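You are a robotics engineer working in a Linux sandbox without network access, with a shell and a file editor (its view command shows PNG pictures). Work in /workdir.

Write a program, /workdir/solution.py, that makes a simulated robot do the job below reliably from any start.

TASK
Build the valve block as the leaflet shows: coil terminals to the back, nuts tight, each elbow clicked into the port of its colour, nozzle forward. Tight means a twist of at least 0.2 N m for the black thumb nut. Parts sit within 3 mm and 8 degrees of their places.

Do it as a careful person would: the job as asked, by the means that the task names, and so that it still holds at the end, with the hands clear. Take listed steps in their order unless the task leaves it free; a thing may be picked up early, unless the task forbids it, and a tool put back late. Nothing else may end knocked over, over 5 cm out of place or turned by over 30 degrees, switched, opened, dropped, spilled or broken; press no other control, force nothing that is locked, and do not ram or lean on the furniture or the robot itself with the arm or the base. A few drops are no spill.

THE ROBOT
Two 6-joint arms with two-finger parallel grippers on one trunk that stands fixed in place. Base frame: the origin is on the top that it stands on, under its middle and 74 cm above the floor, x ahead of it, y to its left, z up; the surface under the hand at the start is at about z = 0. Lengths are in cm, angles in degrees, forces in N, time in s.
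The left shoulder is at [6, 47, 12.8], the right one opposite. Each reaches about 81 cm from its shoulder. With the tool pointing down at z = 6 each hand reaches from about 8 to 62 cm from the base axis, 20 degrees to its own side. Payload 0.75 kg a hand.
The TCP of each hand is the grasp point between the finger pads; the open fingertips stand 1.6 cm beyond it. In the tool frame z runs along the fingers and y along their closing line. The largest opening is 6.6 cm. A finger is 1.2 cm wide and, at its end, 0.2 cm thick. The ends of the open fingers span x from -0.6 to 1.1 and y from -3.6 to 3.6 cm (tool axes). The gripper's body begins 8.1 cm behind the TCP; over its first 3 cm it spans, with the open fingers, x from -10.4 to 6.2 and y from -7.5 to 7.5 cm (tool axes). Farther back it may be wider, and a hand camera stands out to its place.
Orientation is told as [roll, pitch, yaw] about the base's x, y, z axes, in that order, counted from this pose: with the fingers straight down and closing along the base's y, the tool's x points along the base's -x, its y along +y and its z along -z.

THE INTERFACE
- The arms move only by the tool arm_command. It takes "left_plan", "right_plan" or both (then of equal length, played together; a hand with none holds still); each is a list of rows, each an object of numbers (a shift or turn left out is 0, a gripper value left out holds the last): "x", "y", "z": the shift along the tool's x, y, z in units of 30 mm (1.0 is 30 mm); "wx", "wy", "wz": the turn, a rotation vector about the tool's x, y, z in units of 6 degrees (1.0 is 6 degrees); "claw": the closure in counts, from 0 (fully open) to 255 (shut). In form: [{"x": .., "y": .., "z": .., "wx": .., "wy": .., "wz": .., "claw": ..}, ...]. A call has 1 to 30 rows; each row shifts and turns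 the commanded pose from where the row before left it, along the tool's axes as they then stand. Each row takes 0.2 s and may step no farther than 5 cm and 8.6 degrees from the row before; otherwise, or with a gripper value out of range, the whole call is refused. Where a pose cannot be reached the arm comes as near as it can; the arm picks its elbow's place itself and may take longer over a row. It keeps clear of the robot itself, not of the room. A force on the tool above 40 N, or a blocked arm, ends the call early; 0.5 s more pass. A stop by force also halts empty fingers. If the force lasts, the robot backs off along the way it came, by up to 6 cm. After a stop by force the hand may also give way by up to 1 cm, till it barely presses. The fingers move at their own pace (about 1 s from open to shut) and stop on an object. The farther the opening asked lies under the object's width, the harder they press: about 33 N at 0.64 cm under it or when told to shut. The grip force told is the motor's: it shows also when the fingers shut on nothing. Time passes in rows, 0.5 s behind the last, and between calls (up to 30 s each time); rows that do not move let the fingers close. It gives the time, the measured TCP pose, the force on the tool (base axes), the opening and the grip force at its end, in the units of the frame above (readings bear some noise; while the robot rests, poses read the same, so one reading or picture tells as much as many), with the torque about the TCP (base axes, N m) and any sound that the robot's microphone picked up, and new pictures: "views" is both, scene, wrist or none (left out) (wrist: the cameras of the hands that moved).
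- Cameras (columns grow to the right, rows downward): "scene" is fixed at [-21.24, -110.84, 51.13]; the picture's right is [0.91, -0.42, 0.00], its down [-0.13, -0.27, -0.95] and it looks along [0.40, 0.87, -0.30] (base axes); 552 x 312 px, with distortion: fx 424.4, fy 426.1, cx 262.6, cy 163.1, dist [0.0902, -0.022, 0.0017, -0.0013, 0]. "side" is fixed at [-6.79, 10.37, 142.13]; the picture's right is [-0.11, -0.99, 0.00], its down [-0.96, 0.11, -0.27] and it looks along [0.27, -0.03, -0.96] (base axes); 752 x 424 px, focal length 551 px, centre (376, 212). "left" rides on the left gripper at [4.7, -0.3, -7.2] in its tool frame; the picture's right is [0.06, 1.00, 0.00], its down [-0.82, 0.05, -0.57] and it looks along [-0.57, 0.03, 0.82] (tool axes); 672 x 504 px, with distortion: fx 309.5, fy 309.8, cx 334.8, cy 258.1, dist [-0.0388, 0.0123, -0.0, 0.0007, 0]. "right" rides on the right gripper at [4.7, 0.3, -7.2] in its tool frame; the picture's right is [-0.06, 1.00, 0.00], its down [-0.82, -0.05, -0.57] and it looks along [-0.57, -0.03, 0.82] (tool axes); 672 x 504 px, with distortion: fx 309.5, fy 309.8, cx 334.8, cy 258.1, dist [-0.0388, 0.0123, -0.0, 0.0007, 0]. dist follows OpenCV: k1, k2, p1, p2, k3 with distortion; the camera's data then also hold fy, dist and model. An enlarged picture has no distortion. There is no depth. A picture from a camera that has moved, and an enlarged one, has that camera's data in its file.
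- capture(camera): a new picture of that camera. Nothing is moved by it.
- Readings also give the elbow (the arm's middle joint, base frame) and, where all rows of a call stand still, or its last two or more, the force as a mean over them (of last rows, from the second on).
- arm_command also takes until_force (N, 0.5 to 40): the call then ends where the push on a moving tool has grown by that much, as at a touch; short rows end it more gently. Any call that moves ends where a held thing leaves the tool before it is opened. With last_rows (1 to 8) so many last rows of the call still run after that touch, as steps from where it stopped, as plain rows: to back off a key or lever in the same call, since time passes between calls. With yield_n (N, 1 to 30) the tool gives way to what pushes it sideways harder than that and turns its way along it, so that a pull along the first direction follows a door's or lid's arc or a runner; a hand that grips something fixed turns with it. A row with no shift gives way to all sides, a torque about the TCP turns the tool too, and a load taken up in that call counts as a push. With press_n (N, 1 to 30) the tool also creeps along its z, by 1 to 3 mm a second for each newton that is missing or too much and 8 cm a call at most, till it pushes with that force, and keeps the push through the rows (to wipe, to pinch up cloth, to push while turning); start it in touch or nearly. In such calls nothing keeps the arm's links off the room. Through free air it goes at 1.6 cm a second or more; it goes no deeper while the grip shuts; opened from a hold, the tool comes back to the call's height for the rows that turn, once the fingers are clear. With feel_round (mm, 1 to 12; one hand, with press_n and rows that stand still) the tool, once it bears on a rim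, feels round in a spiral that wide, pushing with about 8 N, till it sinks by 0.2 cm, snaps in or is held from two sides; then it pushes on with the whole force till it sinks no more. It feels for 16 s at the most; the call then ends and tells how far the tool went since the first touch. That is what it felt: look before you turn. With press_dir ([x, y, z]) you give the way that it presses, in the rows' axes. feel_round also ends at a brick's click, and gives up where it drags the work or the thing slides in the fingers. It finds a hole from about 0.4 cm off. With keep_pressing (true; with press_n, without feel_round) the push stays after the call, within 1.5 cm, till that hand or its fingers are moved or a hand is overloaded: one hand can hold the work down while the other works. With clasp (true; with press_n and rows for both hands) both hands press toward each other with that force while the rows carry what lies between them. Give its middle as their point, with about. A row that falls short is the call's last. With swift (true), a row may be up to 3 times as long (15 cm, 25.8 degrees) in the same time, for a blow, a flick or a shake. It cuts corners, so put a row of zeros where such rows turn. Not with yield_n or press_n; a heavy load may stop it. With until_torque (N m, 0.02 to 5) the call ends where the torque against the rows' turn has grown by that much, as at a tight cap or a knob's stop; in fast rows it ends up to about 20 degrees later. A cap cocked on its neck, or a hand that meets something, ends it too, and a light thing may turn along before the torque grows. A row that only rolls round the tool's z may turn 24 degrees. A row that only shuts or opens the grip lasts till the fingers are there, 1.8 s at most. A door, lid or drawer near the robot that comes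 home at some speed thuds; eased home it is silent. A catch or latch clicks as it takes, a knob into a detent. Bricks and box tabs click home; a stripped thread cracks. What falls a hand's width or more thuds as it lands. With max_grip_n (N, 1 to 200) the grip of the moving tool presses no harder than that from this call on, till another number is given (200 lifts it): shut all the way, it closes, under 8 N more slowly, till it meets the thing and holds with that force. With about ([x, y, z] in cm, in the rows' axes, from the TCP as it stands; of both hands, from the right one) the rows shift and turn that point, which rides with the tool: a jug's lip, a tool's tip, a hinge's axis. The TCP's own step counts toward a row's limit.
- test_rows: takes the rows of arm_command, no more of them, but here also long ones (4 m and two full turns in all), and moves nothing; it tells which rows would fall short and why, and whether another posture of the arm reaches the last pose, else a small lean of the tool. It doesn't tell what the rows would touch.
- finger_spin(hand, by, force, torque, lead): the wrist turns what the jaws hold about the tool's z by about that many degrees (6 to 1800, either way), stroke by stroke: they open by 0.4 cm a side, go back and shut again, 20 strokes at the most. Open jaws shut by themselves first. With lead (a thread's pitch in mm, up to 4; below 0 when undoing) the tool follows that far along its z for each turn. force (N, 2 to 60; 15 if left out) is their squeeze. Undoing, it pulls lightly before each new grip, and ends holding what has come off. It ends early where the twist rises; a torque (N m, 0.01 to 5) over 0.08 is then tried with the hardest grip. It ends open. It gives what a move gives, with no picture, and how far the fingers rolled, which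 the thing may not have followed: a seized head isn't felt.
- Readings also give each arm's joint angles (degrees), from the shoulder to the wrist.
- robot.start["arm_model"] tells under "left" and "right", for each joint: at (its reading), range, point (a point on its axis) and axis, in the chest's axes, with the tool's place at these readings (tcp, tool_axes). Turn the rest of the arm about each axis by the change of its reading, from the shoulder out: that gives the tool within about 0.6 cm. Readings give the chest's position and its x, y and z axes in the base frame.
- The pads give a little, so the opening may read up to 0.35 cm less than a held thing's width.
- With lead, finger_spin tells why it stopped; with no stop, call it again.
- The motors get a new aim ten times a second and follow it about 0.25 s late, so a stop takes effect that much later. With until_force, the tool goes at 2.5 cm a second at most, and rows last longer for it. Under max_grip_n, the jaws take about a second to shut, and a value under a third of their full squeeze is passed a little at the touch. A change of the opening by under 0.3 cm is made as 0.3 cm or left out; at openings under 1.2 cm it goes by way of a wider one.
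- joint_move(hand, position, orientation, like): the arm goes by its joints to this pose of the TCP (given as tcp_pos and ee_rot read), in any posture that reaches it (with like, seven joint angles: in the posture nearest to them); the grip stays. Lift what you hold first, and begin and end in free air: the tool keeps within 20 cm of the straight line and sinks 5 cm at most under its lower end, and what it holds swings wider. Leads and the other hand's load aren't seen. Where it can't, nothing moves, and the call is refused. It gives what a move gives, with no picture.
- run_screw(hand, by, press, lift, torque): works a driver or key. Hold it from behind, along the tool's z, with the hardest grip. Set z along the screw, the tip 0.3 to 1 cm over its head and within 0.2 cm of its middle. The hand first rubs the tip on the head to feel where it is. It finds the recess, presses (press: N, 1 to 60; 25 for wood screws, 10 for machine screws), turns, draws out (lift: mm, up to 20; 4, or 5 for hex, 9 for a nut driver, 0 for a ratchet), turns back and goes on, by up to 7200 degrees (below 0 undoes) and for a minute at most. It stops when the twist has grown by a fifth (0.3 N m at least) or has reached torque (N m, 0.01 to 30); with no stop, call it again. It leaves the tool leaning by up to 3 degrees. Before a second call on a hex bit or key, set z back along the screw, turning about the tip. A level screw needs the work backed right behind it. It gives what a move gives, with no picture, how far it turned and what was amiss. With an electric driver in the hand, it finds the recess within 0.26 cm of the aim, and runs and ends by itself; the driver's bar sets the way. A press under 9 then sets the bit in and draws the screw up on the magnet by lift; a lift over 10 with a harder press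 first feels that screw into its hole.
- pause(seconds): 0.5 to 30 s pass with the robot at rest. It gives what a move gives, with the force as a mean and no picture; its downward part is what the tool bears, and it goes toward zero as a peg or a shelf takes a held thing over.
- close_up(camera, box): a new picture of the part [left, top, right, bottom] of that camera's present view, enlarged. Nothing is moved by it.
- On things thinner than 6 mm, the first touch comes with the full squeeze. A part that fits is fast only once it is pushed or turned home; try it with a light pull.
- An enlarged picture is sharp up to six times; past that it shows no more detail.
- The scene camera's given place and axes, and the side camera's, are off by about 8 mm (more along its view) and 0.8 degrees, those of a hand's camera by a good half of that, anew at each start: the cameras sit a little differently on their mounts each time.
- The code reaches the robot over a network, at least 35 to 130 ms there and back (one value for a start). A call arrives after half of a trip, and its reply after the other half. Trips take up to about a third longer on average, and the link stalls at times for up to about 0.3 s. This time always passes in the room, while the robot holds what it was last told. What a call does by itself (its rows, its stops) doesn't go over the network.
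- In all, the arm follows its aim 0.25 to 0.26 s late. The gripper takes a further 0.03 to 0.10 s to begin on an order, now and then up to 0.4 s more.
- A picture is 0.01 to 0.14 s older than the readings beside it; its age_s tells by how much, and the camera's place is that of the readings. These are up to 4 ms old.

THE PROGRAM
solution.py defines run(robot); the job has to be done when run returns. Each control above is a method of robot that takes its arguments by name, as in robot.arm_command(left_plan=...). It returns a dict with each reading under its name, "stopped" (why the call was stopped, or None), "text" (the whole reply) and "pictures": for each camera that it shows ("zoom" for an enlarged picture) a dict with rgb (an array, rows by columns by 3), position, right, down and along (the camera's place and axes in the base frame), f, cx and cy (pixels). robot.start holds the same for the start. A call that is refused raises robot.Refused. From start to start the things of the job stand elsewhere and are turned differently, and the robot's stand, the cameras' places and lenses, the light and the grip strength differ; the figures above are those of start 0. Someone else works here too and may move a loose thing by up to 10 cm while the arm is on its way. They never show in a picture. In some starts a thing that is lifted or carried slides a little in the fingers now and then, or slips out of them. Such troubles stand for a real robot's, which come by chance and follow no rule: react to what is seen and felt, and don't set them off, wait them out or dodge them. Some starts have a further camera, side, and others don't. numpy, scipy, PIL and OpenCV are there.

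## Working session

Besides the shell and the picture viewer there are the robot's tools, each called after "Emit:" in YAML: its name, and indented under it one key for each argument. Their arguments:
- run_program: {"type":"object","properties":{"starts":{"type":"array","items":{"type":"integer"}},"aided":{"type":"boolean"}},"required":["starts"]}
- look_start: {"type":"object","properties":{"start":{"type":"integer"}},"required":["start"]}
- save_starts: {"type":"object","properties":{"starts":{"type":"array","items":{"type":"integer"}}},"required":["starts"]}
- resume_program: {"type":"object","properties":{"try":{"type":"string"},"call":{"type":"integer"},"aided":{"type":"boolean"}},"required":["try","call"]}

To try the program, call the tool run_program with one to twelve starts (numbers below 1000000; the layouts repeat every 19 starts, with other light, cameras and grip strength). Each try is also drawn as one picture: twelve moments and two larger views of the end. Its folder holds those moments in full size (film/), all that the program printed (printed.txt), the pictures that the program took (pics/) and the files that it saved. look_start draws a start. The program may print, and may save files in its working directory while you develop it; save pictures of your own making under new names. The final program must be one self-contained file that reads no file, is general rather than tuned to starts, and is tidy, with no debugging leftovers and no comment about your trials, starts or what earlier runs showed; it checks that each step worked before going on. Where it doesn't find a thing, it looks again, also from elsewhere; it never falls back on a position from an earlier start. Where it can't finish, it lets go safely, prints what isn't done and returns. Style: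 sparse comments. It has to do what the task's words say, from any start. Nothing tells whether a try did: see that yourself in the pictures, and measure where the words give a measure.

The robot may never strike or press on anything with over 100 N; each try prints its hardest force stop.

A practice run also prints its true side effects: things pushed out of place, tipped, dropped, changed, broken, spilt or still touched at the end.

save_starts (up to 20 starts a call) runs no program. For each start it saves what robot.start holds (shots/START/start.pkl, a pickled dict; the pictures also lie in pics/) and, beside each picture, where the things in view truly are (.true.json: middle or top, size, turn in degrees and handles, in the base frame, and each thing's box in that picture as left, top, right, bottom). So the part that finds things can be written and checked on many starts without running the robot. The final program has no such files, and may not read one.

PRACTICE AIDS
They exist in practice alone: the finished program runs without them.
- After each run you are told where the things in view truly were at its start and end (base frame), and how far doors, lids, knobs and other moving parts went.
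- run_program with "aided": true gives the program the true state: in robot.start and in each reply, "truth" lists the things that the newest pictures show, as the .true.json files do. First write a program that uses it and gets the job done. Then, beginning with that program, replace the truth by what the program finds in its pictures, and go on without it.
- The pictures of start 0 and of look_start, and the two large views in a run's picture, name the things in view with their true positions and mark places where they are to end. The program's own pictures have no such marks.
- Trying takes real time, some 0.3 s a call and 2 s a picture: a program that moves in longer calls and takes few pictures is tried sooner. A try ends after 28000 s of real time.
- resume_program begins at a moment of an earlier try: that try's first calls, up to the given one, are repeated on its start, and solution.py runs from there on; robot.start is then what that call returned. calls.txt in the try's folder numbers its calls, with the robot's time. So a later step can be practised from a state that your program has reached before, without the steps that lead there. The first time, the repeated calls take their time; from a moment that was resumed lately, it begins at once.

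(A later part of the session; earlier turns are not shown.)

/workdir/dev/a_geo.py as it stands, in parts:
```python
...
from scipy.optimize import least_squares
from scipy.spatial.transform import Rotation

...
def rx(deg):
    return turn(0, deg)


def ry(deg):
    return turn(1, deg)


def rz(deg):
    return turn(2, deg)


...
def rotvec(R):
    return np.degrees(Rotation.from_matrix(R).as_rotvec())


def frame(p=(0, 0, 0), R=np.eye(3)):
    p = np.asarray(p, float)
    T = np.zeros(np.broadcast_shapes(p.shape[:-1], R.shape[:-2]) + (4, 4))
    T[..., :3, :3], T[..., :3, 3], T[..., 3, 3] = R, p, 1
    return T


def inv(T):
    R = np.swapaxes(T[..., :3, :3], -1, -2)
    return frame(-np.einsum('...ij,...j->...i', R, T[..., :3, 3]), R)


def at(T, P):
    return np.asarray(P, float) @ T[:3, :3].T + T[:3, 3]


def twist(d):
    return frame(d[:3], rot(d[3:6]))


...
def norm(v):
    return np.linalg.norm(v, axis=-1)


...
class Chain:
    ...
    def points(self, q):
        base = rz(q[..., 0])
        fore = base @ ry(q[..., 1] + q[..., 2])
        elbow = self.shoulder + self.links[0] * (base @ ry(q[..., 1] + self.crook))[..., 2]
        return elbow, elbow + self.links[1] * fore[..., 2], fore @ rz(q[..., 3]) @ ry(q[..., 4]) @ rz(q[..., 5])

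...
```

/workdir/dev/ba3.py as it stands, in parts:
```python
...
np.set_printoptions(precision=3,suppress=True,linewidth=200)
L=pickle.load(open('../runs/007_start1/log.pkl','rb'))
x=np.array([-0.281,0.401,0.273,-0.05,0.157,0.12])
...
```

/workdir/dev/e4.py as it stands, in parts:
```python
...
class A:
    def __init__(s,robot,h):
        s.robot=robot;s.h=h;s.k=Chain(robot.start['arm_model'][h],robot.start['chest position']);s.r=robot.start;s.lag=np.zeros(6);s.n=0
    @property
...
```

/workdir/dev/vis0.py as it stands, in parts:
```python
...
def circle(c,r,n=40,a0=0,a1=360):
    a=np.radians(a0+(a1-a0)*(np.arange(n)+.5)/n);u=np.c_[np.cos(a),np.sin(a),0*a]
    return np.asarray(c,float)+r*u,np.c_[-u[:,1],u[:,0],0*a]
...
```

View /tmp/a.png

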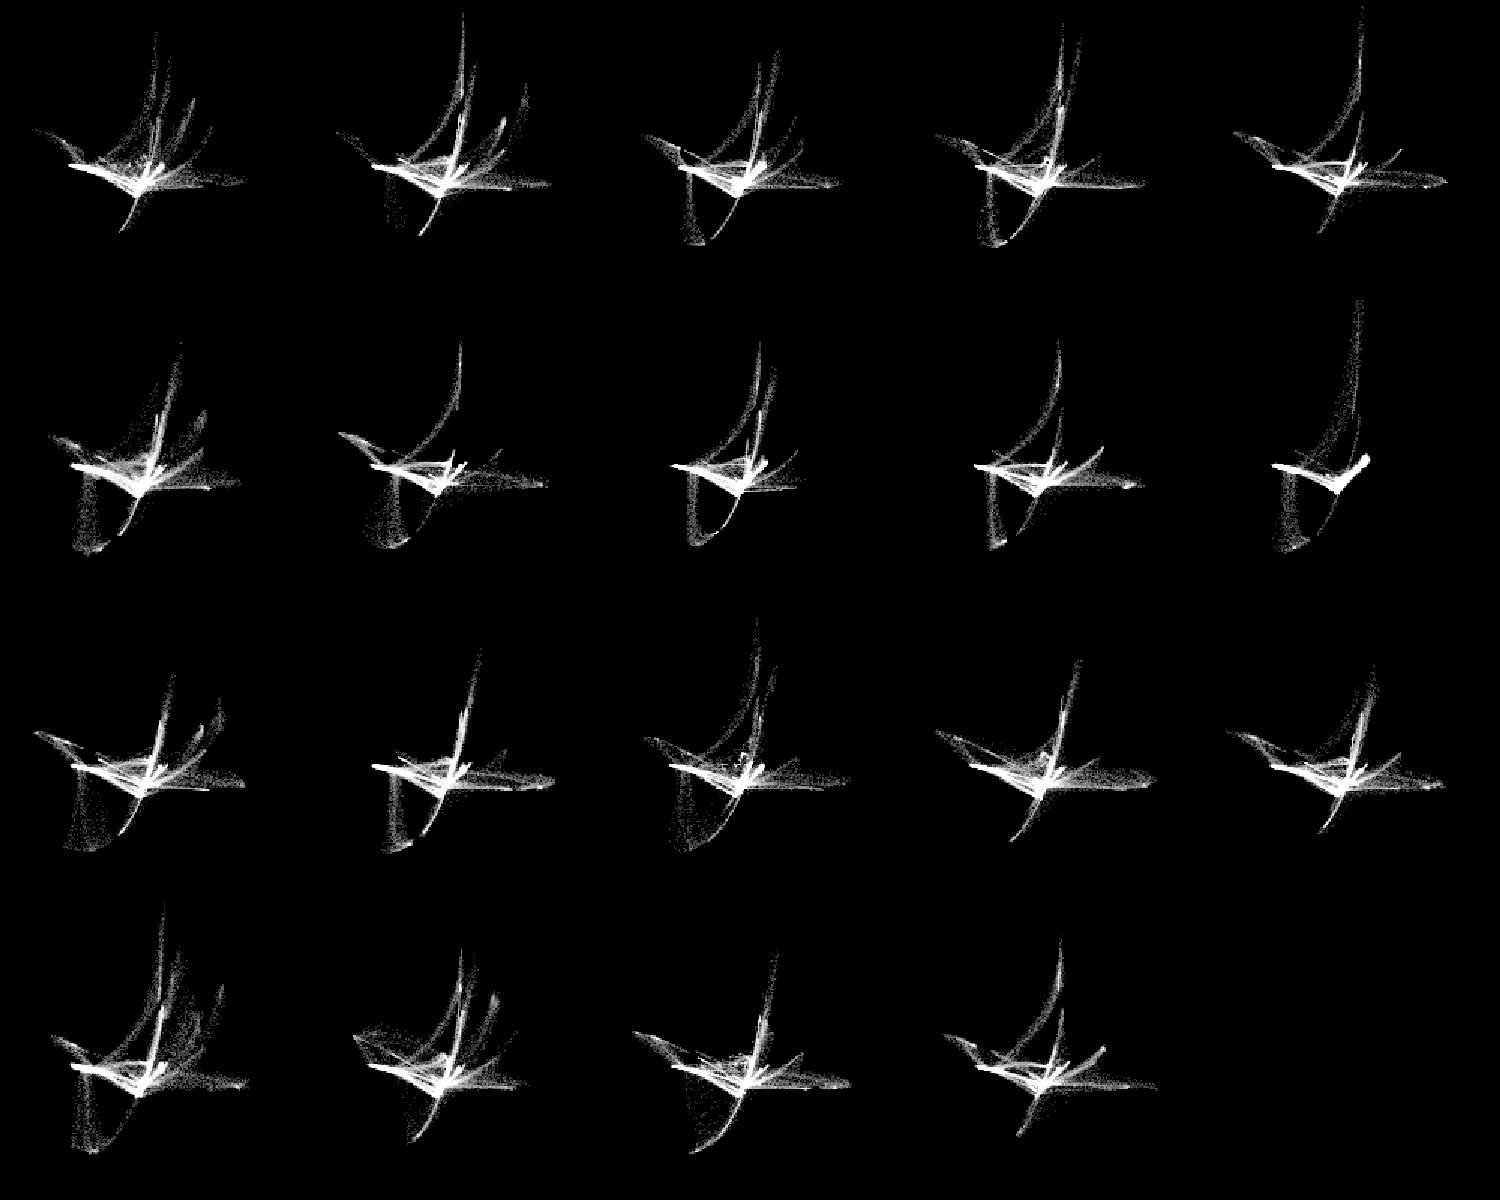

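```bash
cd /workdir/dev; python3 - <<'E'
s=open('a_geo.py').read()
s=s.replace("from scipy.spatial.transform import Rotation","from scipy.spatial import ConvexHull\nfrom scipy.spatial.transform import Rotation")
open('a_geo.py','w').write(s)
E
cat > b_shape.py <<'E'


# ---------------------------------------------------------------- shapes

class Solid:
    """A convex body."""

    def __init__(self, points):
        hull = ConvexHull(points)
        self.points = hull.points[hull.vertices]
        self.planes = np.unique(hull.equations.round(4), axis=0)

    def hides(self, eye, P, far=1.0, grow=0.0):
        gap = -(self.planes[:, :3] @ eye + self.planes[:, 3] - grow)
        rate = (P - eye) @ self.planes[:, :3].T
        t = gap / np.where(np.abs(rate) < 1e-9, 1e-9, rate)
        return np.where(rate < 0, t, 0).max(1) < np.where(rate >= 0, t, far).min(1).clip(max=far)


def loop(centre, radius, n=32):
    return centre + radius * rz(np.arange(n) * 360 / n)[..., 0]


def oblong(x, y, z, cut=0.0):
    corners = [(x[1], y[1] - cut), (x[1] - cut, y[1]), (x[0] + cut, y[1]), (x[0], y[1] - cut),
               (x[0], y[0] + cut), (x[0] + cut, y[0]), (x[1] - cut, y[0]), (x[1], y[0] + cut)]
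    return np.c_[corners, np.full(8, z)][::1 if cut else 2]


def lathe(profile, T=np.eye(4)):
    return Solid(at(T, np.vstack([loop((0, 0, z), r, 24) for r, z in profile])))


def box(x, y, z, cut=0.0, bevel=0.0):
    inner = np.add(x, (bevel, -bevel)), np.add(y, (bevel, -bevel))
    return Solid(np.vstack([oblong(*inner, h, max(cut - bevel, 0)) for h in z]
                           + [oblong(x, y, h, cut) for h in (z[0] + bevel, z[1] - bevel)]))


def along(polygon, step):
    """Points and directions along a closed polygon."""
    side = np.roll(polygon, -1, 0) - polygon
    length = norm(side)
    ends = np.cumsum(length)
    s = np.arange(step / 2, ends[-1], step)
    i = np.searchsorted(ends, s)
    direction = side[i] / length[i, None]
    return polygon[i] + (s - ends[i] + length[i])[:, None] * direction, direction


class Shape:
    """Convex solids, and marks: polygons that run anticlockwise round the normal of their face."""

    def __init__(self, solids, marks=(), step=0.12):
        self.solids, self.marks, self.step = solids, marks, step

    def edges(self, eye):
        """The points of its outline and marks that are seen from the eye, with their directions."""
        found = []
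        for solid in self.solids:
            rays = solid.points - eye
            axes = np.linalg.svd(rays.mean(0)[None])[2]
            flat = rays @ axes[1:].T / (rays @ axes[:1].T)
            rim = cv2.convexHull((flat * 500).astype(np.float32), returnPoints=False)[:, 0]
            found.append((*along(solid.points[rim], self.step), solid, 9))
        for mark in self.marks:
            if np.cross(mark[1] - mark[0], mark[2] - mark[1]) @ (eye - mark[0]) > 0:
                found.append((*along(mark, self.step), None, 1))
        out = []
        for P, D, own, far in found:
            seen = np.ones(len(P), bool)
            for solid in self.solids:
                if solid is not own:
                    seen &= ~solid.hides(eye, P, far, -0.02)
            out.append(np.c_[P, D][seen])
        return np.hsplit(np.vstack(out), 2)
E
cat > c_view.py <<'E'


# ---------------------------------------------------------------- pictures

class View:
    """An undistorted picture, with the camera's pose and the solids that stand in its way."""

    def __init__(self, picture):
        rgb, self.f, self.centre = picture['rgb'], picture['f'], np.array([picture['cx'], picture['cy']])
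        if 'dist' in picture:
            lens = [np.array([[self.f, 0, picture['cx']], [0, fy, picture['cy']], [0, 0, 1]])
                    for fy in (picture['fy'], self.f)]
            rgb = cv2.undistort(rgb, lens[0], np.array(picture['dist']), None, lens[1])
        self.rgb = cv2.GaussianBlur(rgb.astype(np.float32), (0, 0), 0.7)
        self.size = np.array(rgb.shape[1::-1])
        self.pose = camera_pose(picture)
        self.screens = []

    @property
    def eye(self):
        return self.pose[:3, 3]

    def pixels(self, P):
        P = at(inv(self.pose), P)
        return P[..., :2] / np.maximum(P[..., 2:], 1e-3) * self.f + self.centre

    def on_plane(self, uv, z):
        uv = (np.asarray(uv, float) - self.centre) / self.f
        ray = np.concatenate([uv, np.ones_like(uv[..., :1])], -1) @ self.pose[:3, :3].T
        return self.eye + ray * ((z - self.eye[2]) / np.minimum(ray[..., 2:], -1e-3))

    def shows(self, P, border=3):
        uv = self.pixels(P)
        seen = ((uv > border) & (uv < self.size - 1 - border)).all(-1)
        for T, solid in self.screens:
            seen[seen] = ~solid.hides(at(inv(T), self.eye), at(inv(T), P[seen]), 1, 0.03)
        return seen

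    def find_edges(self, P, D, reach):
        """For points on an edge: the nearest step in colour across it, within so many pixels."""
        uv = self.pixels(P)
        t = self.pixels(P + 0.01 * D) - uv
        t /= norm(t)[:, None] + 1e-12
        n = t[:, ::-1] * (1, -1)
        s = np.arange(-reach - 1, reach + 1.01, 0.5)
        line = (uv[:, None] + s[:, None] * n[:, None]).astype(np.float32)
        colour = sum(cv2.remap(self.rgb, line + np.float32(k * t[:, None]), None, cv2.INTER_LINEAR,
                               borderMode=cv2.BORDER_REPLICATE) for k in (-1, 0, 1)) / 3
        step, s = norm(colour[:, 2:] - colour[:, :-2]), s[1:-1]
        peak = (step[:, 1:-1] >= step[:, :-2]) & (step[:, 1:-1] >= step[:, 2:]) & (step[:, 1:-1] > 2.5)
        i = 1 + np.argmax(peak * np.sqrt(step[:, 1:-1]) * np.exp(-(s[1:-1] / reach) ** 2), 1)
        a, b, c = (step[np.arange(len(i)), i + k] for k in (-1, 0, 1))
        shift = s[i] + 0.25 * np.clip((a - c) / (a - 2 * b + c - 1e-9), -1, 1)
        return uv + shift[:, None] * n, n, peak.any(1) * np.clip(b / 8, 0, 1)


def camera_pose(picture):
    axes = np.c_[picture['right'], picture['down'], picture['along']]
    return frame(picture['position'], Rotation.from_matrix(axes).as_matrix())


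class Fit:
    """A shape's pose drawn onto the edges in pictures. It may move about the pivot by about `spread`."""

    def __init__(self, views, shape, pose, spread, reach, pivot=None):
        pivot = frame(pose[:3, 3]) if pivot is None else pivot
        local, prior, d = inv(pivot) @ pose, np.diag(1 / np.square(spread)), np.zeros(6)
        self.pose, self.score, self.count, self.info = pose, 0.0, 0, np.zeros((6, 6))
        for share in (1, 1, 0.7, 0.5, 0.3, 0.2, 0.1, 0):
            matches = []
            for view in views:
                P, D = shape.edges(at(inv(self.pose), view.eye))
                seen = view.shows(at(self.pose, P))
                if seen.sum() > 5:
                    P, D = P[seen], D[seen]
                    scale = view.f / norm(at(self.pose, P.mean(0)) - view.eye)
                    span = max(2.0, share * reach * scale)
                    matches.append((view, P, span, *view.find_edges(at(self.pose, P), D @ self.pose[:3, :3].T, span)))
            if not matches:
                return
            for _ in range(3):
                J, error, weight, span = np.hsplit(np.vstack([self.rows(pivot, d, *m) for m in matches]), (6, 7, 8))
                trust = weight / (1 + (error / (0.25 * span)) ** 2) * (2 / span) ** 0.5
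                self.info = J.T @ (J * trust)
                d = d - np.linalg.solve(self.info + prior, (J.T @ (trust * error))[:, 0] + prior @ d)
                self.pose = pivot @ twist(d) @ local
        self.count, self.score, self.moved = len(error), np.mean(weight / (1 + (error / 0.8) ** 4)), d

    def rows(self, pivot, d, view, P, span, found, normal, weight):
        X = at(self.pose, P)
        uv = view.pixels(X)
        slope = np.c_[normal * view.f, -((uv - view.centre) * normal).sum(1)] / at(inv(view.pose), X)[:, 2:]
        slope = slope @ view.pose[:3, :3].T @ pivot[:3, :3]
        spin = np.radians(np.cross(at(inv(pivot), X) - d[:3], slope))
        return np.c_[slope, spin, ((uv - found) * normal).sum(1), weight, np.full(len(P), span)]
E
cat > dbg.py <<'E'
import pickle,sys,os
from PIL import Image
np.set_printoptions(precision=3,suppress=True,linewidth=200)
def draw(v,shape,T,img=None,col=(255,0,255),k=1):
    im=cv2.resize(np.clip(v.rgb,0,255).astype(np.uint8),None,fx=k,fy=k,interpolation=cv2.INTER_CUBIC) if img is None else img
    P=at(T,shape.edges(at(inv(T),v.eye))[0]);ok=v.shows(P)
    for u,o in zip(v.pixels(P),ok):
        if np.abs(u).max()<5000: cv2.circle(im,tuple(np.round(((u+.5)*k-.5)*16).astype(int)),14,col if o else (0,255,255),-1,cv2.LINE_AA,4)
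    return im
def crop(v,im,P,r,k=1,size=400):
    u=v.pixels(P)*k;h=r*v.f/norm(P-v.eye)*k;s=size/2/h
    return cv2.warpAffine(im,np.array([[-s,0,size/2+s*u[0]],[0,-s,size/2+s*u[1]]]),(size,size),flags=cv2.INTER_CUBIC)
def tiles(ims,out,cols):
    ims=list(ims)
    while len(ims)%cols: ims.append(ims[0]*0)
    Image.fromarray(np.vstack([np.hstack(ims[i:i+cols]) for i in range(0,len(ims),cols)])).save(out)
E
cat > dims.py <<'E'
for f in('a_geo','b_shape','c_view','dbg'): exec(open(f'/workdir/dev/{f}.py').read())
L=pickle.load(open('../runs/007_start1/log.pkl','rb'))
def views(tag):
    out=[]
    for l in L:
        if l['tag']==tag:
            v=View(l['pic']);v.pose=l['C'];out.append(v)
    return out
def elbow(p):
    N=frame((0,0,p['nz']),ry(-90));h=p['h']
    return Shape([box((-h,h),(-h,h),(0,p['H']),p['cut'],p['bev']),lathe([(p['st'],-p['sl']),(p['sr'],-p['sl']+p['sc']),(p['sr'],0.1)]),
      lathe([(p['nr'],.7),(p['nr'],2)],N),lathe([(p['b'],p['b0']),(p['b2'],p['b1'])],N),lathe([(p['b'],p['b1']),(p['nt'],p['nl'])],N)])
def coil(p):
    h=p['h'];b=p['b'];H=p['H']
    return Shape([box((-h,h),(-h,h),(0,p['f']),p['cut'],.05),box((-h,h),(-h,h),(H-p['f'],H),p['cut'],.05),box((-b,b),(-b,b),(.1,H-.1),.15),box((1,p['tx']),(-p['ty'],p['ty']),(p['t0'],p['t1']),.08,.06)],[loop((0,0,H),p['r']),oblong((-p['m'],p['m']),(-p['m'],p['m']),H,.1)])
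def nut(p):
    a=np.arange(64)*360/64;r=p['r']-p['d']*np.abs(np.sin(np.radians(4*a)))**p['e']
    return Shape([],[np.c_[r[:,None]*rz(a)[:,:2,0],np.full(64,p['H'])],loop((0,0,p['H']),p['h'])])
def plunger(p):
    return Shape([lathe([(p['r'],.2),(p['r'],2.7-p['c']),(p['t'],2.7)])],[loop((0,0,2.7),p['t'])],.05)
J=dict(elbow=(elbow,dict(h=.8,H=1.8,cut=.22,bev=.2,nz=1.1,st=.3,sl=1.5,sr=.4,sc=.2,nr=.28,b=.38,b0=1.3,b1=1.85,b2=.29,nt=.25,nl=2.4)),
 coil=(coil,dict(h=1.4,b=1.3,H=2.8,f=.2,cut=.15,tx=1.9,ty=.75,t0=1.6,t1=2.4,r=.78,m=1.35)),nut=(nut,dict(r=1.4,d=.13,e=1,H=1.5,h=.3)),plunger=(plunger,dict(r=.5,c=.08,t=.42)))
def best(v,sh,c,rests,yaws):
    F=[Fit([v],sh,frame(c,rz(y))@R,[1,1,.2,1,1,30],.4) for R in rests for y in yaws]
    return max(F,key=lambda f:f.score)
for name,c,rests,yaws in(('elbow',[28.2,-18.5,0],[frame((0,0,.8),rx(s))@frame((.4,0,-.3)) for s in(90,-90)],range(0,360,30)),('coil',[25.3,18.4,0],[np.eye(4)],range(0,360,30)),('nut',[23,-22.1,0],[np.eye(4)],(0,15,30)),('plunger',[15.7,8.2,0],[np.eye(4)],(0,))):
    if name not in sys.argv: continue
    mk,p=J[name];V=views(name);sh=mk(p)
    F=[best(v,sh,c,rests,yaws) for v in V[:3]];T0=max(F,key=lambda f:f.score).pose
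    Ts=[max([Fit([v],sh,frame((a,b,0))@T0,[1,1,.2,1,1,30],.4) for a in(-.3,0,.3) for b in(-.3,0,.3)],key=lambda f:f.score).pose for v in V]
    def total(p):
        sh=mk(p);out=0
        for v,T in zip(V,Ts):
            P,D=sh.edges(at(inv(T),v.eye));P=at(T,P);q,n,w=v.find_edges(P,D@T[:3,:3].T,4);e=((v.pixels(P)-q)*n).sum(1);out+=np.mean(w/(1+(e/1.2)**2))
        return out/len(V)
    for step in(.05,.03,.02,.01,.01,.005):
        for k in p:
            p[k]=max([p[k]+step*i for i in(0,-2,-1,1,2)],key=lambda x:total({**p,k:x}))
        F=[Fit([v],mk(p),T,[1,1,.2,1,1,30],.1) for v,T in zip(V,Ts)];Ts=[f.pose for f in F]
        print(name,round(total(p),3),{k:round(x,3) for k,x in p.items()})
    for f in F: print(f.pose[:3,3],rotvec(f.pose[:3,:3]),round(f.score,2))
    tiles([crop(v,draw(v,mk(p),T),T[:3,3]+[0,0,1],2.6) for v,T in list(zip(V,Ts))[:8]],f'/tmp/{name}.png',4)
E
time python3 dims.py elbow coil nut plunger
```

```text
elbow 0.713 {'h': 0.8, 'H': 1.8, 'cut': 0.22, 'bev': 0.2, 'nz': 1.1, 'st': 0.25, 'sl': 1.5, 'sr': 0.4, 'sc': 0.2, 'nr': 0.28, 'b': 0.38, 'b0': 1.3, 'b1': 1.8, 'b2': 0.29, 'nt': 0.25, 'nl': 2.4}
elbow 0.709 {'h': 0.8, 'H': 1.8, 'cut': 0.22, 'bev': 0.2, 'nz': 1.1, 'st': 0.25, 'sl': 1.5, 'sr': 0.4, 'sc': 0.2, 'nr': 0.28, 'b': 0.38, 'b0': 1.3, 'b1': 1.8, 'b2': 0.29, 'nt': 0.25, 'nl': 2.4}
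elbow 0.727 {'h': 0.8, 'H': 1.8, 'cut': 0.24, 'bev': 0.2, 'nz': 1.1, 'st': 0.23, 'sl': 1.5, 'sr': 0.4, 'sc': 0.18, 'nr': 0.28, 'b': 0.38, 'b0': 1.3, 'b1': 1.8, 'b2': 0.29, 'nt': 0.25, 'nl': 2.4}
elbow 0.738 {'h': 0.8, 'H': 1.8, 'cut': 0.24, 'bev': 0.2, 'nz': 1.1, 'st': 0.23, 'sl': 1.49, 'sr': 0.4, 'sc': 0.18, 'nr': 0.28, 'b': 0.38, 'b0': 1.29, 'b1': 1.8, 'b2': 0.29, 'nt': 0.25, 'nl': 2.4}
elbow 0.739 {'h': 0.8, 'H': 1.8, 'cut': 0.24, 'bev': 0.2, 'nz': 1.1, 'st': 0.23, 'sl': 1.49, 'sr': 0.4, 'sc': 0.18, 'nr': 0.28, 'b': 0.38, 'b0': 1.29, 'b1': 1.8, 'b2': 0.29, 'nt': 0.25, 'nl': 2.4}
elbow 0.746 {'h': 0.8, 'H': 1.8, 'cut': 0.24, 'bev': 0.2, 'nz': 1.1, 'st': 0.23, 'sl': 1.485, 'sr': 0.405, 'sc': 0.19, 'nr': 0.28, 'b': 0.38, 'b0': 1.29, 'b1': 1.8, 'b2': 0.29, 'nt': 0.245, 'nl': 2.4}
[ 27.765 -18.639   0.994] [ -27.537  112.643 -111.495] 0.7
[ 27.692 -18.681   0.966] [ -27.247  112.457 -111.059] 0.71
[ 27.747 -18.678   0.897] [ -29.672  115.546 -108.965] 0.63
[ 27.722 -18.761   0.992] [ -28.608  114.833 -106.518] 0.59
[ 27.684 -18.68    0.933] [ -27.945  113.547 -110.95 ] 0.71
[ 27.74  -18.722   0.97 ] [ -27.314  112.313 -111.71 ] 0.7
[ 27.702 -18.751   0.931] [ -27.147  110.764 -112.967] 0.71
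[ 27.739 -18.732   0.982] [ -27.074  112.334 -111.791] 0.75
[ 27.789 -18.676   0.94 ] [ -27.213  111.708 -112.27 ] 0.7
[ 27.753 -18.666   0.948] [ -27.281  112.099 -111.959] 0.79
coil 0.705 {'h': 1.4, 'b': 1.3, 'H': 2.8, 'f': 0.25, 'cut': 0.15, 'tx': 1.8, 'ty': 0.65, 't0': 1.7, 't1': 2.35, 'r': 0.78, 'm': 1.35}
coil 0.72 {'h': 1.4, 'b': 1.3, 'H': 2.8, 'f': 0.25, 'cut': 0.15, 'tx': 1.74, 'ty': 0.59, 't0': 1.76, 't1': 2.29, 'r': 0.78, 'm': 1.35}
coil 0.748 {'h': 1.4, 'b': 1.28, 'H': 2.8, 'f': 0.25, 'cut': 0.19, 'tx': 1.7, 'ty': 0.55, 't0': 1.76, 't1': 2.29, 'r': 0.8, 'm': 1.35}
coil 0.759 {'h': 1.4, 'b': 1.28, 'H': 2.8, 'f': 0.27, 'cut': 0.18, 'tx': 1.7, 'ty': 0.55, 't0': 1.77, 't1': 2.29, 'r': 0.79, 'm': 1.35}
coil 0.76 {'h': 1.4, 'b': 1.28, 'H': 2.8, 'f': 0.27, 'cut': 0.19, 'tx': 1.7, 'ty': 0.55, 't0': 1.77, 't1': 2.29, 'r': 0.79, 'm': 1.35}
coil 0.768 {'h': 1.4, 'b': 1.28, 'H': 2.8, 'f': 0.27, 'cut': 0.18, 'tx': 1.7, 'ty': 0.55, 't0': 1.77, 't1': 2.29, 'r': 0.795, 'm': 1.35}
[25.396 18.318 -0.002] [  -0.316    0.28  -145.599] 0.82
[25.5   18.462 -0.093] [   2.038    2.8   -145.471] 0.71
[25.329 18.193  0.008] [  -0.092    0.25  -145.531] 0.9
[25.498 18.151 -0.087] [   3.024   -1.817 -145.592] 0.6
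[25.235 18.213  0.026] [   0.391    0.189 -145.583] 0.78
[25.26  18.114 -0.052] [   0.667   -1.528 -145.411] 0.74
[25.102 18.27  -0.005] [  -1.362    0.644 -145.664] 0.75
[24.932 17.96  -0.336] [  -2.615   -3.079 -144.653] 0.57
[25.122 18.364 -0.012] [  -0.408   -0.329 -145.534] 0.8
[25.111 18.372 -0.003] [  -2.412   -1.004 -145.507] 0.77
nut 0.649 {'r': 1.4, 'd': 0.13, 'e': 1.1, 'H': 1.5, 'h': 0.35}
nut 0.66 {'r': 1.4, 'd': 0.13, 'e': 1.16, 'H': 1.5, 'h': 0.35}
nut 0.666 {'r': 1.4, 'd': 0.13, 'e': 1.2, 'H': 1.5, 'h': 0.35}
nut 0.672 {'r': 1.4, 'd': 0.13, 'e': 1.21, 'H': 1.5, 'h': 0.35}
nut 0.669 {'r': 1.4, 'd': 0.13, 'e': 1.22, 'H': 1.5, 'h': 0.35}
nut 0.672 {'r': 1.4, 'd': 0.13, 'e': 1.23, 'H': 1.5, 'h': 0.35}
[ 23.468 -22.014   0.064] [ 1.063 -1.927  6.376] 0.49
[ 23.328 -22.107   0.15 ] [ 0.022 -0.009  7.253] 0.55
[ 23.356 -22.182   0.119] [-1.62   0.072  9.215] 0.5
[ 23.376 -22.051  -0.004] [-0.815  0.115  6.952] 0.69
plunger 0.708 {'r': 0.5, 'c': 0.08, 't': 0.42}
plunger 0.711 {'r': 0.5, 'c': 0.08, 't': 0.42}
plunger 0.74 {'r': 0.5, 'c': 0.1, 't': 0.42}
plunger 0.753 {'r': 0.5, 'c': 0.11, 't': 0.42}
plunger 0.754 {'r': 0.5, 'c': 0.11, 't': 0.42}
plunger 0.748 {'r': 0.5, 'c': 0.115, 't': 0.42}
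[16.001  8.177  0.301] [ 0.268 -0.35  45.815] 0.73
[16.017  8.127  0.285] [ 0.449 -1.641 -1.399] 0.68
[16.039  8.166  0.245] [-0.078 -1.906 24.777] 0.7
[15.817  8.165  0.34 ] [ 0.086  0.902 48.733] 0.83
[15.784  8.178  0.283] [-0.959  1.908 75.532] 0.7
[15.764  8.126  0.138] [-2.443  2.338 60.406] 0.71
real	1m0.703s
user	1m0.094s
sys	0m0.428s
```

```bash
cd /workdir; python3 -c "
from PIL import Image;import numpy as np
Image.fromarray(np.vstack([np.array(Image.open(f'/tmp/{n}.png'))[:400] for n in('elbow','coil','nut','plunger')])).save('/tmp/a.png')"
```

```text
(no output)
```

View /tmp/a.png

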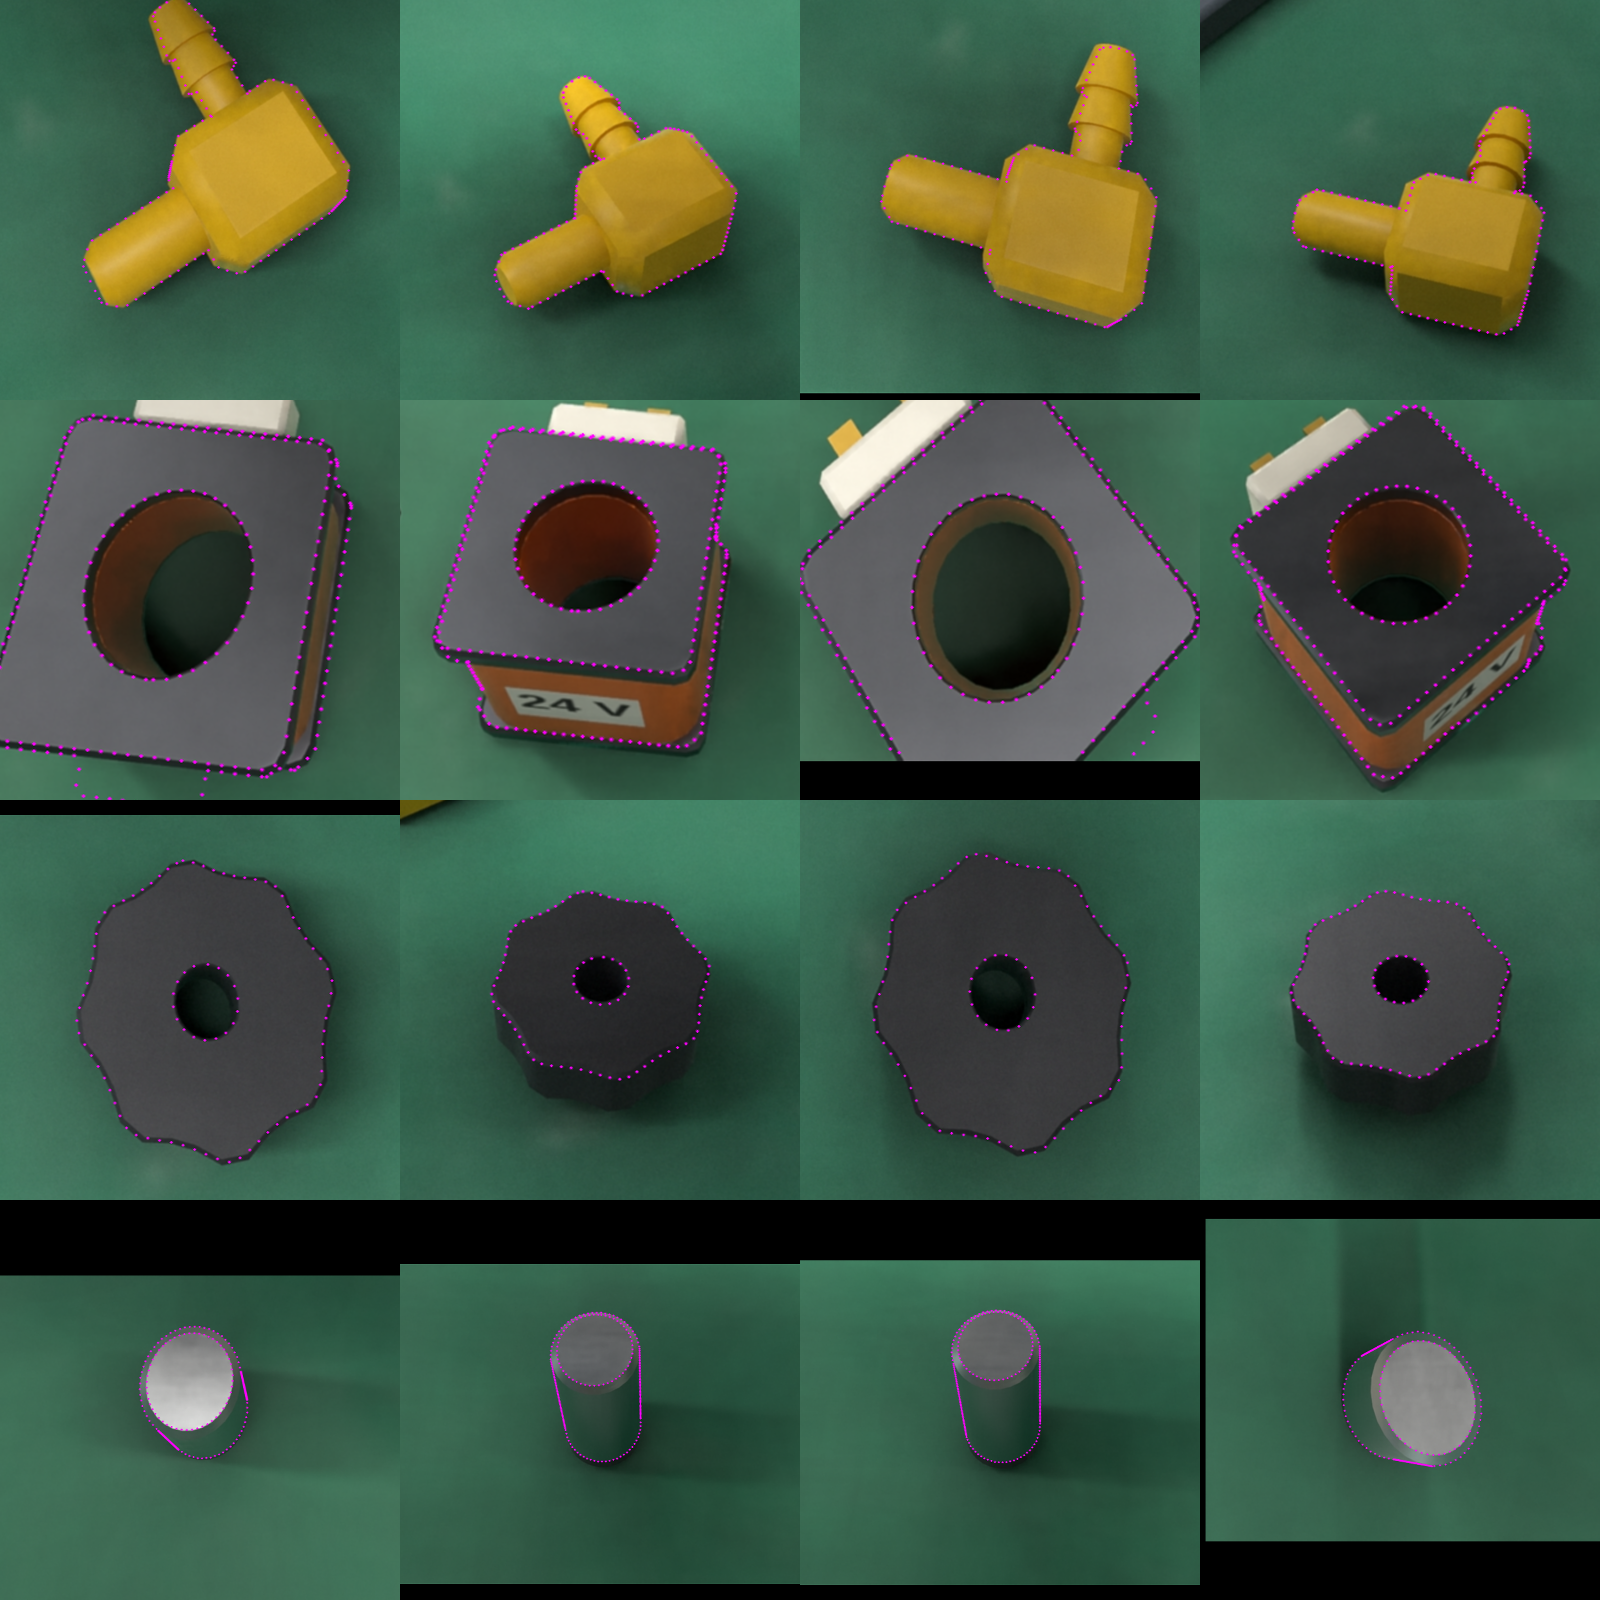

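```bash
cd /workdir/dev; grep -o '"name": "[a-z ]*", "centre": [^}]*' ../shots/16/pics/*.true.json | cut -d: -f2- | cut -c1-170 | sort -u | awk -F'"' '!s[$4]++'; sed -i "s/('coil',\[25.3,18.4,0\],\[np.eye(4)\],range(0,360,30))/('coil',[25.3,18.4,0],[np.eye(4)],[35])/; s/nz=1.1,st=.3/nz=1.2,st=.27/; s/cut=.22,bev=.2/cut=.24,bev=.24/; s/tx=1.9,ty=.75,t0=1.6,t1=2.4,r=.78/tx=1.9,ty=.8,t0=1.6,t1=2.5,r=.795/; s/b=1.3,H=2.8,f=.2,cut=.15/b=1.28,H=2.8,f=.25,cut=.18/; s/for step in(.05,.03,.02,.01,.01,.005)/for step in(.05,.03,.05,.02,.01,.01)/" dims.py; python3 dims.py elbow coil | grep -v '^\[' | awk 'NR%6==0'; python3 -c "
from PIL import Image;import numpy as np
Image.fromarray(np.vstack([np.array(Image.open(f'/tmp/{n}.png')) for n in('elbow','coil')])).save('/tmp/a.png')"
```

```text
"name": "air manifold", "centre": [36.4, 5.0, 4.6], "size": [21.6, 8.3, 7.6], "yaw": -90.0, "tilt": 0, "foot_top_z": [0.8, 8.4], "box": [-7, 76, 236, 179]
"name": "black thumb nut", "centre": [21.6, -29.4, 0.8], "size": [2.8, 2.8, 1.5], "yaw": 15.0, "tilt": 0, "foot_top_z": [0.0, 1.5]
"name": "blue hose elbow", "centre": [41.7, -20.3, 2.2], "size": [1.6, 3.2, 3.3], "yaw": -90.0, "tilt": 0, "foot_top_z": [0.5, 3.8]
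"name": "clamp bar", "centre": [24.4, 4.2, 0.5], "size": [21.6, 2.2, 0.9], "yaw": -113.0, "tilt": 0, "foot_top_z": [0.0, 0.9], "box": [268, 185, 302, 207]
"name": "green hose elbow", "centre": [41.7, -29.1, 2.2], "size": [1.6, 3.2, 3.3], "yaw": -90.0, "tilt": 0, "foot_top_z": [0.5, 3.8]
"name": "red hose elbow", "centre": [54.5, -32.9, 0.8], "size": [1.6, 3.2, 3.3], "yaw": -141.0, "tilt": 90, "foot_top_z": [0.0, 1.6]
"name": "valve coil", "centre": [26.6, 31.0, 1.4], "size": [2.8, 3.3, 2.8], "yaw": 82.0, "tilt": 0, "foot_top_z": [0.0, 2.8]
"name": "valve plunger", "centre": [28.1, 23.6, 1.4], "size": [1.0, 1.0, 2.7], "yaw": -89.0, "tilt": 0, "foot_top_z": [0.0, 2.7]
"name": "yellow hose elbow", "centre": [35.1, -12.3, 0.8], "size": [1.6, 3.2, 3.3], "yaw": 112.0, "tilt": 90, "foot_top_z": [0.0, 1.6]
elbow 0.598 {'h': 0.8, 'H': 1.8, 'cut': 0.24, 'bev': 0.24, 'nz': 1.2, 'st': 0.17, 'sl': 1.5, 'sr': 0.4, 'sc': 0.23, 'nr': 0.27, 'b': 0.38, 'b0': 1.28, 'b1': 1.8, 'b2': 0.29, 'nt': 0.25, 'nl': 2.4}
coil 0.774 {'h': 1.4, 'b': 1.27, 'H': 2.8, 'f': 0.12, 'cut': 0.15, 'tx': 1.9, 'ty': 0.81, 't0': 1.61, 't1': 2.65, 'r': 0.795, 'm': 1.35}
```

View /tmp/a.png

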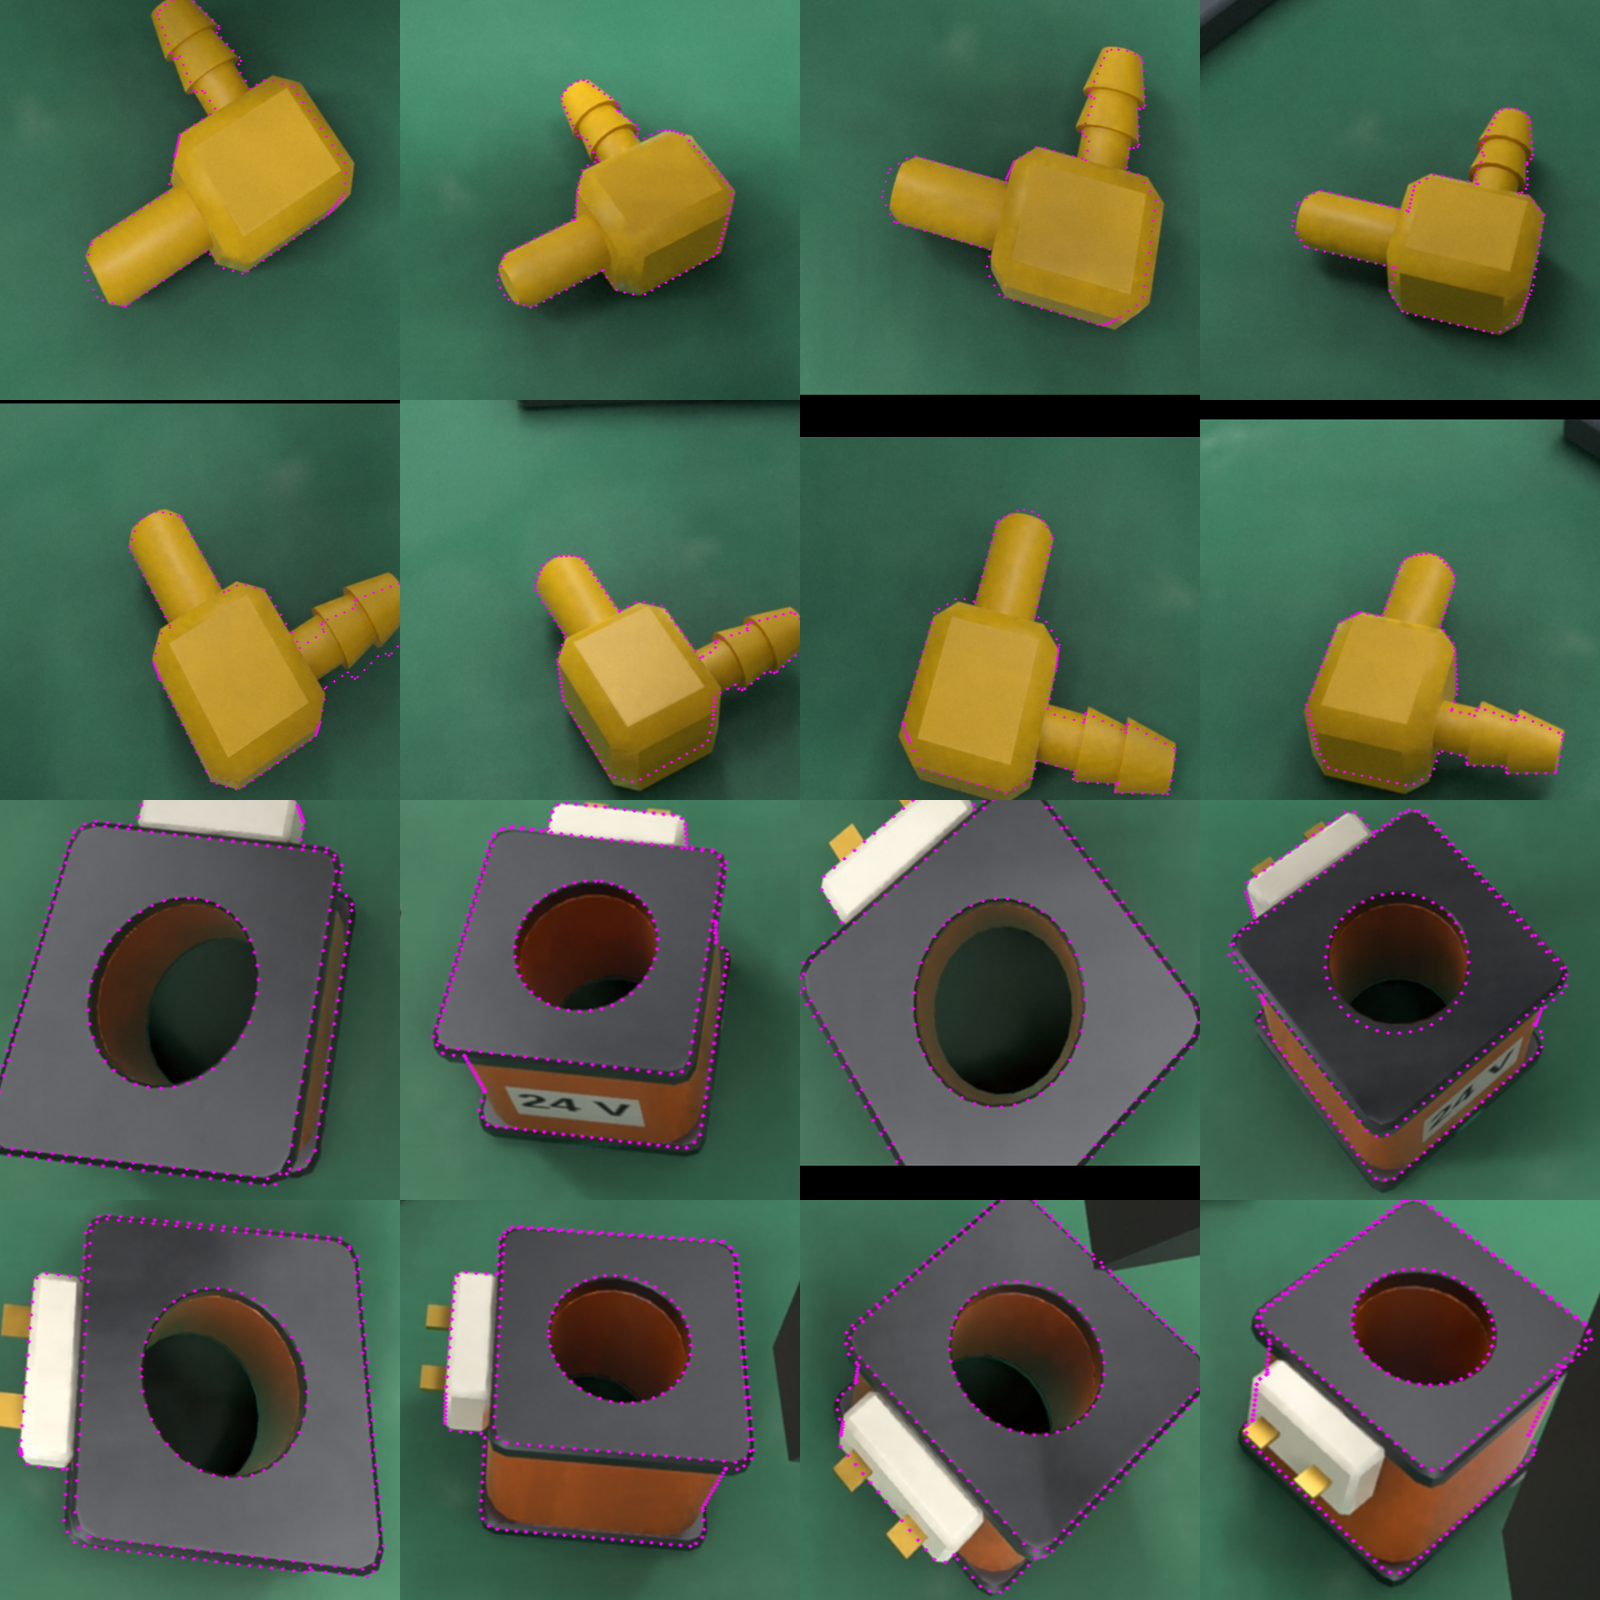

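```bash
cd /workdir/dev; python3 - <<'E'
s=open('b_shape.py').read()
s=s.replace("self.step), solid, 9))","self.step), solid))").replace("self.step), None, 1))","self.step), None))").replace("for P, D, own, far in found","for P, D, own in found").replace("solid.hides(eye, P, far, -0.02)","solid.hides(eye, P, -0.02)")
s=s.replace("def hides(self, eye, P, far=1.0, grow=0.0):","def hides(self, eye, P, grow):").replace("np.where(rate >= 0, t, far).min(1).clip(max=far)","np.where(rate >= 0, t, 1).min(1).clip(max=1)")
open('b_shape.py','w').write(s)
s=open('c_view.py').read()
s=s.replace("P[seen]), 1, 0.03)","P[seen]), 0.03)")
open('c_view.py','w').write(s)
s=open('dims.py').read()
s=s.replace("nz=1.2,","nz=1.05,").replace("(.1,H-.1),.15)","(p['f'],H-p['f']),p['bc'])").replace("b=1.28,","b=1.28,bc=.3,").replace("t1=2.5,","t1=2.6,").replace("(p['sr'],0.1)","(p['sr'],-0.0)").replace("[(p['nr'],.7),(p['nr'],2)]","[(p['nr'],.8),(p['nr'],p['b0'])]").replace("box((1,p['tx'])","box((1.28,p['tx'])")
open('dims.py','w').write(s)
E
python3 dims.py elbow coil | awk '/^\[/||NR%16==6'; python3 -c "
from PIL import Image;import numpy as np
Image.fromarray(np.vstack([np.array(Image.open(f'/tmp/{n}.png')) for n in('elbow','coil')])).resize((1200,1200)).save('/tmp/a.png')"
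```

```text
elbow 0.684 {'h': 0.8, 'H': 1.8, 'cut': 0.24, 'bev': 0.24, 'nz': 1.05, 'st': 0.27, 'sl': 1.5, 'sr': 0.4, 'sc': 0.16, 'nr': 0.28, 'b': 0.38, 'b0': 1.3, 'b1': 1.8, 'b2': 0.29, 'nt': 0.25, 'nl': 2.4}
[ 27.725 -18.593   1.128] [ -25.952  111.499 -111.762] 0.61
[ 27.734 -18.729   0.935] [ -27.343  112.287 -111.528] 0.67
[ 27.656 -18.666   1.332] [ -23.602  111.537 -110.238] 0.5
[ 27.741 -18.763   0.967] [ -27.532  112.752 -110.591] 0.61
[ 27.693 -18.712   1.014] [ -23.974  106.375 -115.823] 0.57
[ 27.762 -18.748   0.94 ] [ -27.679  113.079 -110.997] 0.68
[ 27.725 -18.792   0.957] [ -27.403  111.339 -112.75 ] 0.71
[ 27.758 -18.771   0.977] [ -26.781  112.702 -111.395] 0.7
[ 27.815 -18.721   0.945] [ -26.95   112.644 -110.895] 0.65
[ 27.762 -18.69    0.97 ] [ -26.966  112.323 -111.581] 0.66
coil 0.796 {'h': 1.4, 'b': 1.34, 'bc': 0.39, 'H': 2.8, 'f': 0.3, 'cut': 0.17, 'tx': 1.9, 'ty': 0.8, 't0': 1.71, 't1': 2.66, 'r': 0.795, 'm': 1.35}
[25.409 18.319 -0.   ] [ 0.167 -0.05  34.344] 0.84
[25.541 18.389 -0.06 ] [ 0.675 -2.21  34.424] 0.6
[25.371 18.209  0.006] [ 0.238 -0.904 34.474] 0.92
[25.44  18.227 -0.073] [ 0.297 -1.911 34.562] 0.67
[25.237 18.215  0.028] [ 0.16  -0.351 34.42 ] 0.81
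[25.203 18.188 -0.006] [-0.005  0.171 34.336] 0.82
[25.164 18.264 -0.02 ] [-0.025 -0.136 34.421] 0.83
[25.121 18.281 -0.019] [-0.632 -0.233 34.735] 0.73
[25.128 18.363 -0.011] [-0.328  0.233 34.55 ] 0.79
[25.134 18.388 -0.022] [-0.145 -0.143 34.519] 0.83
```

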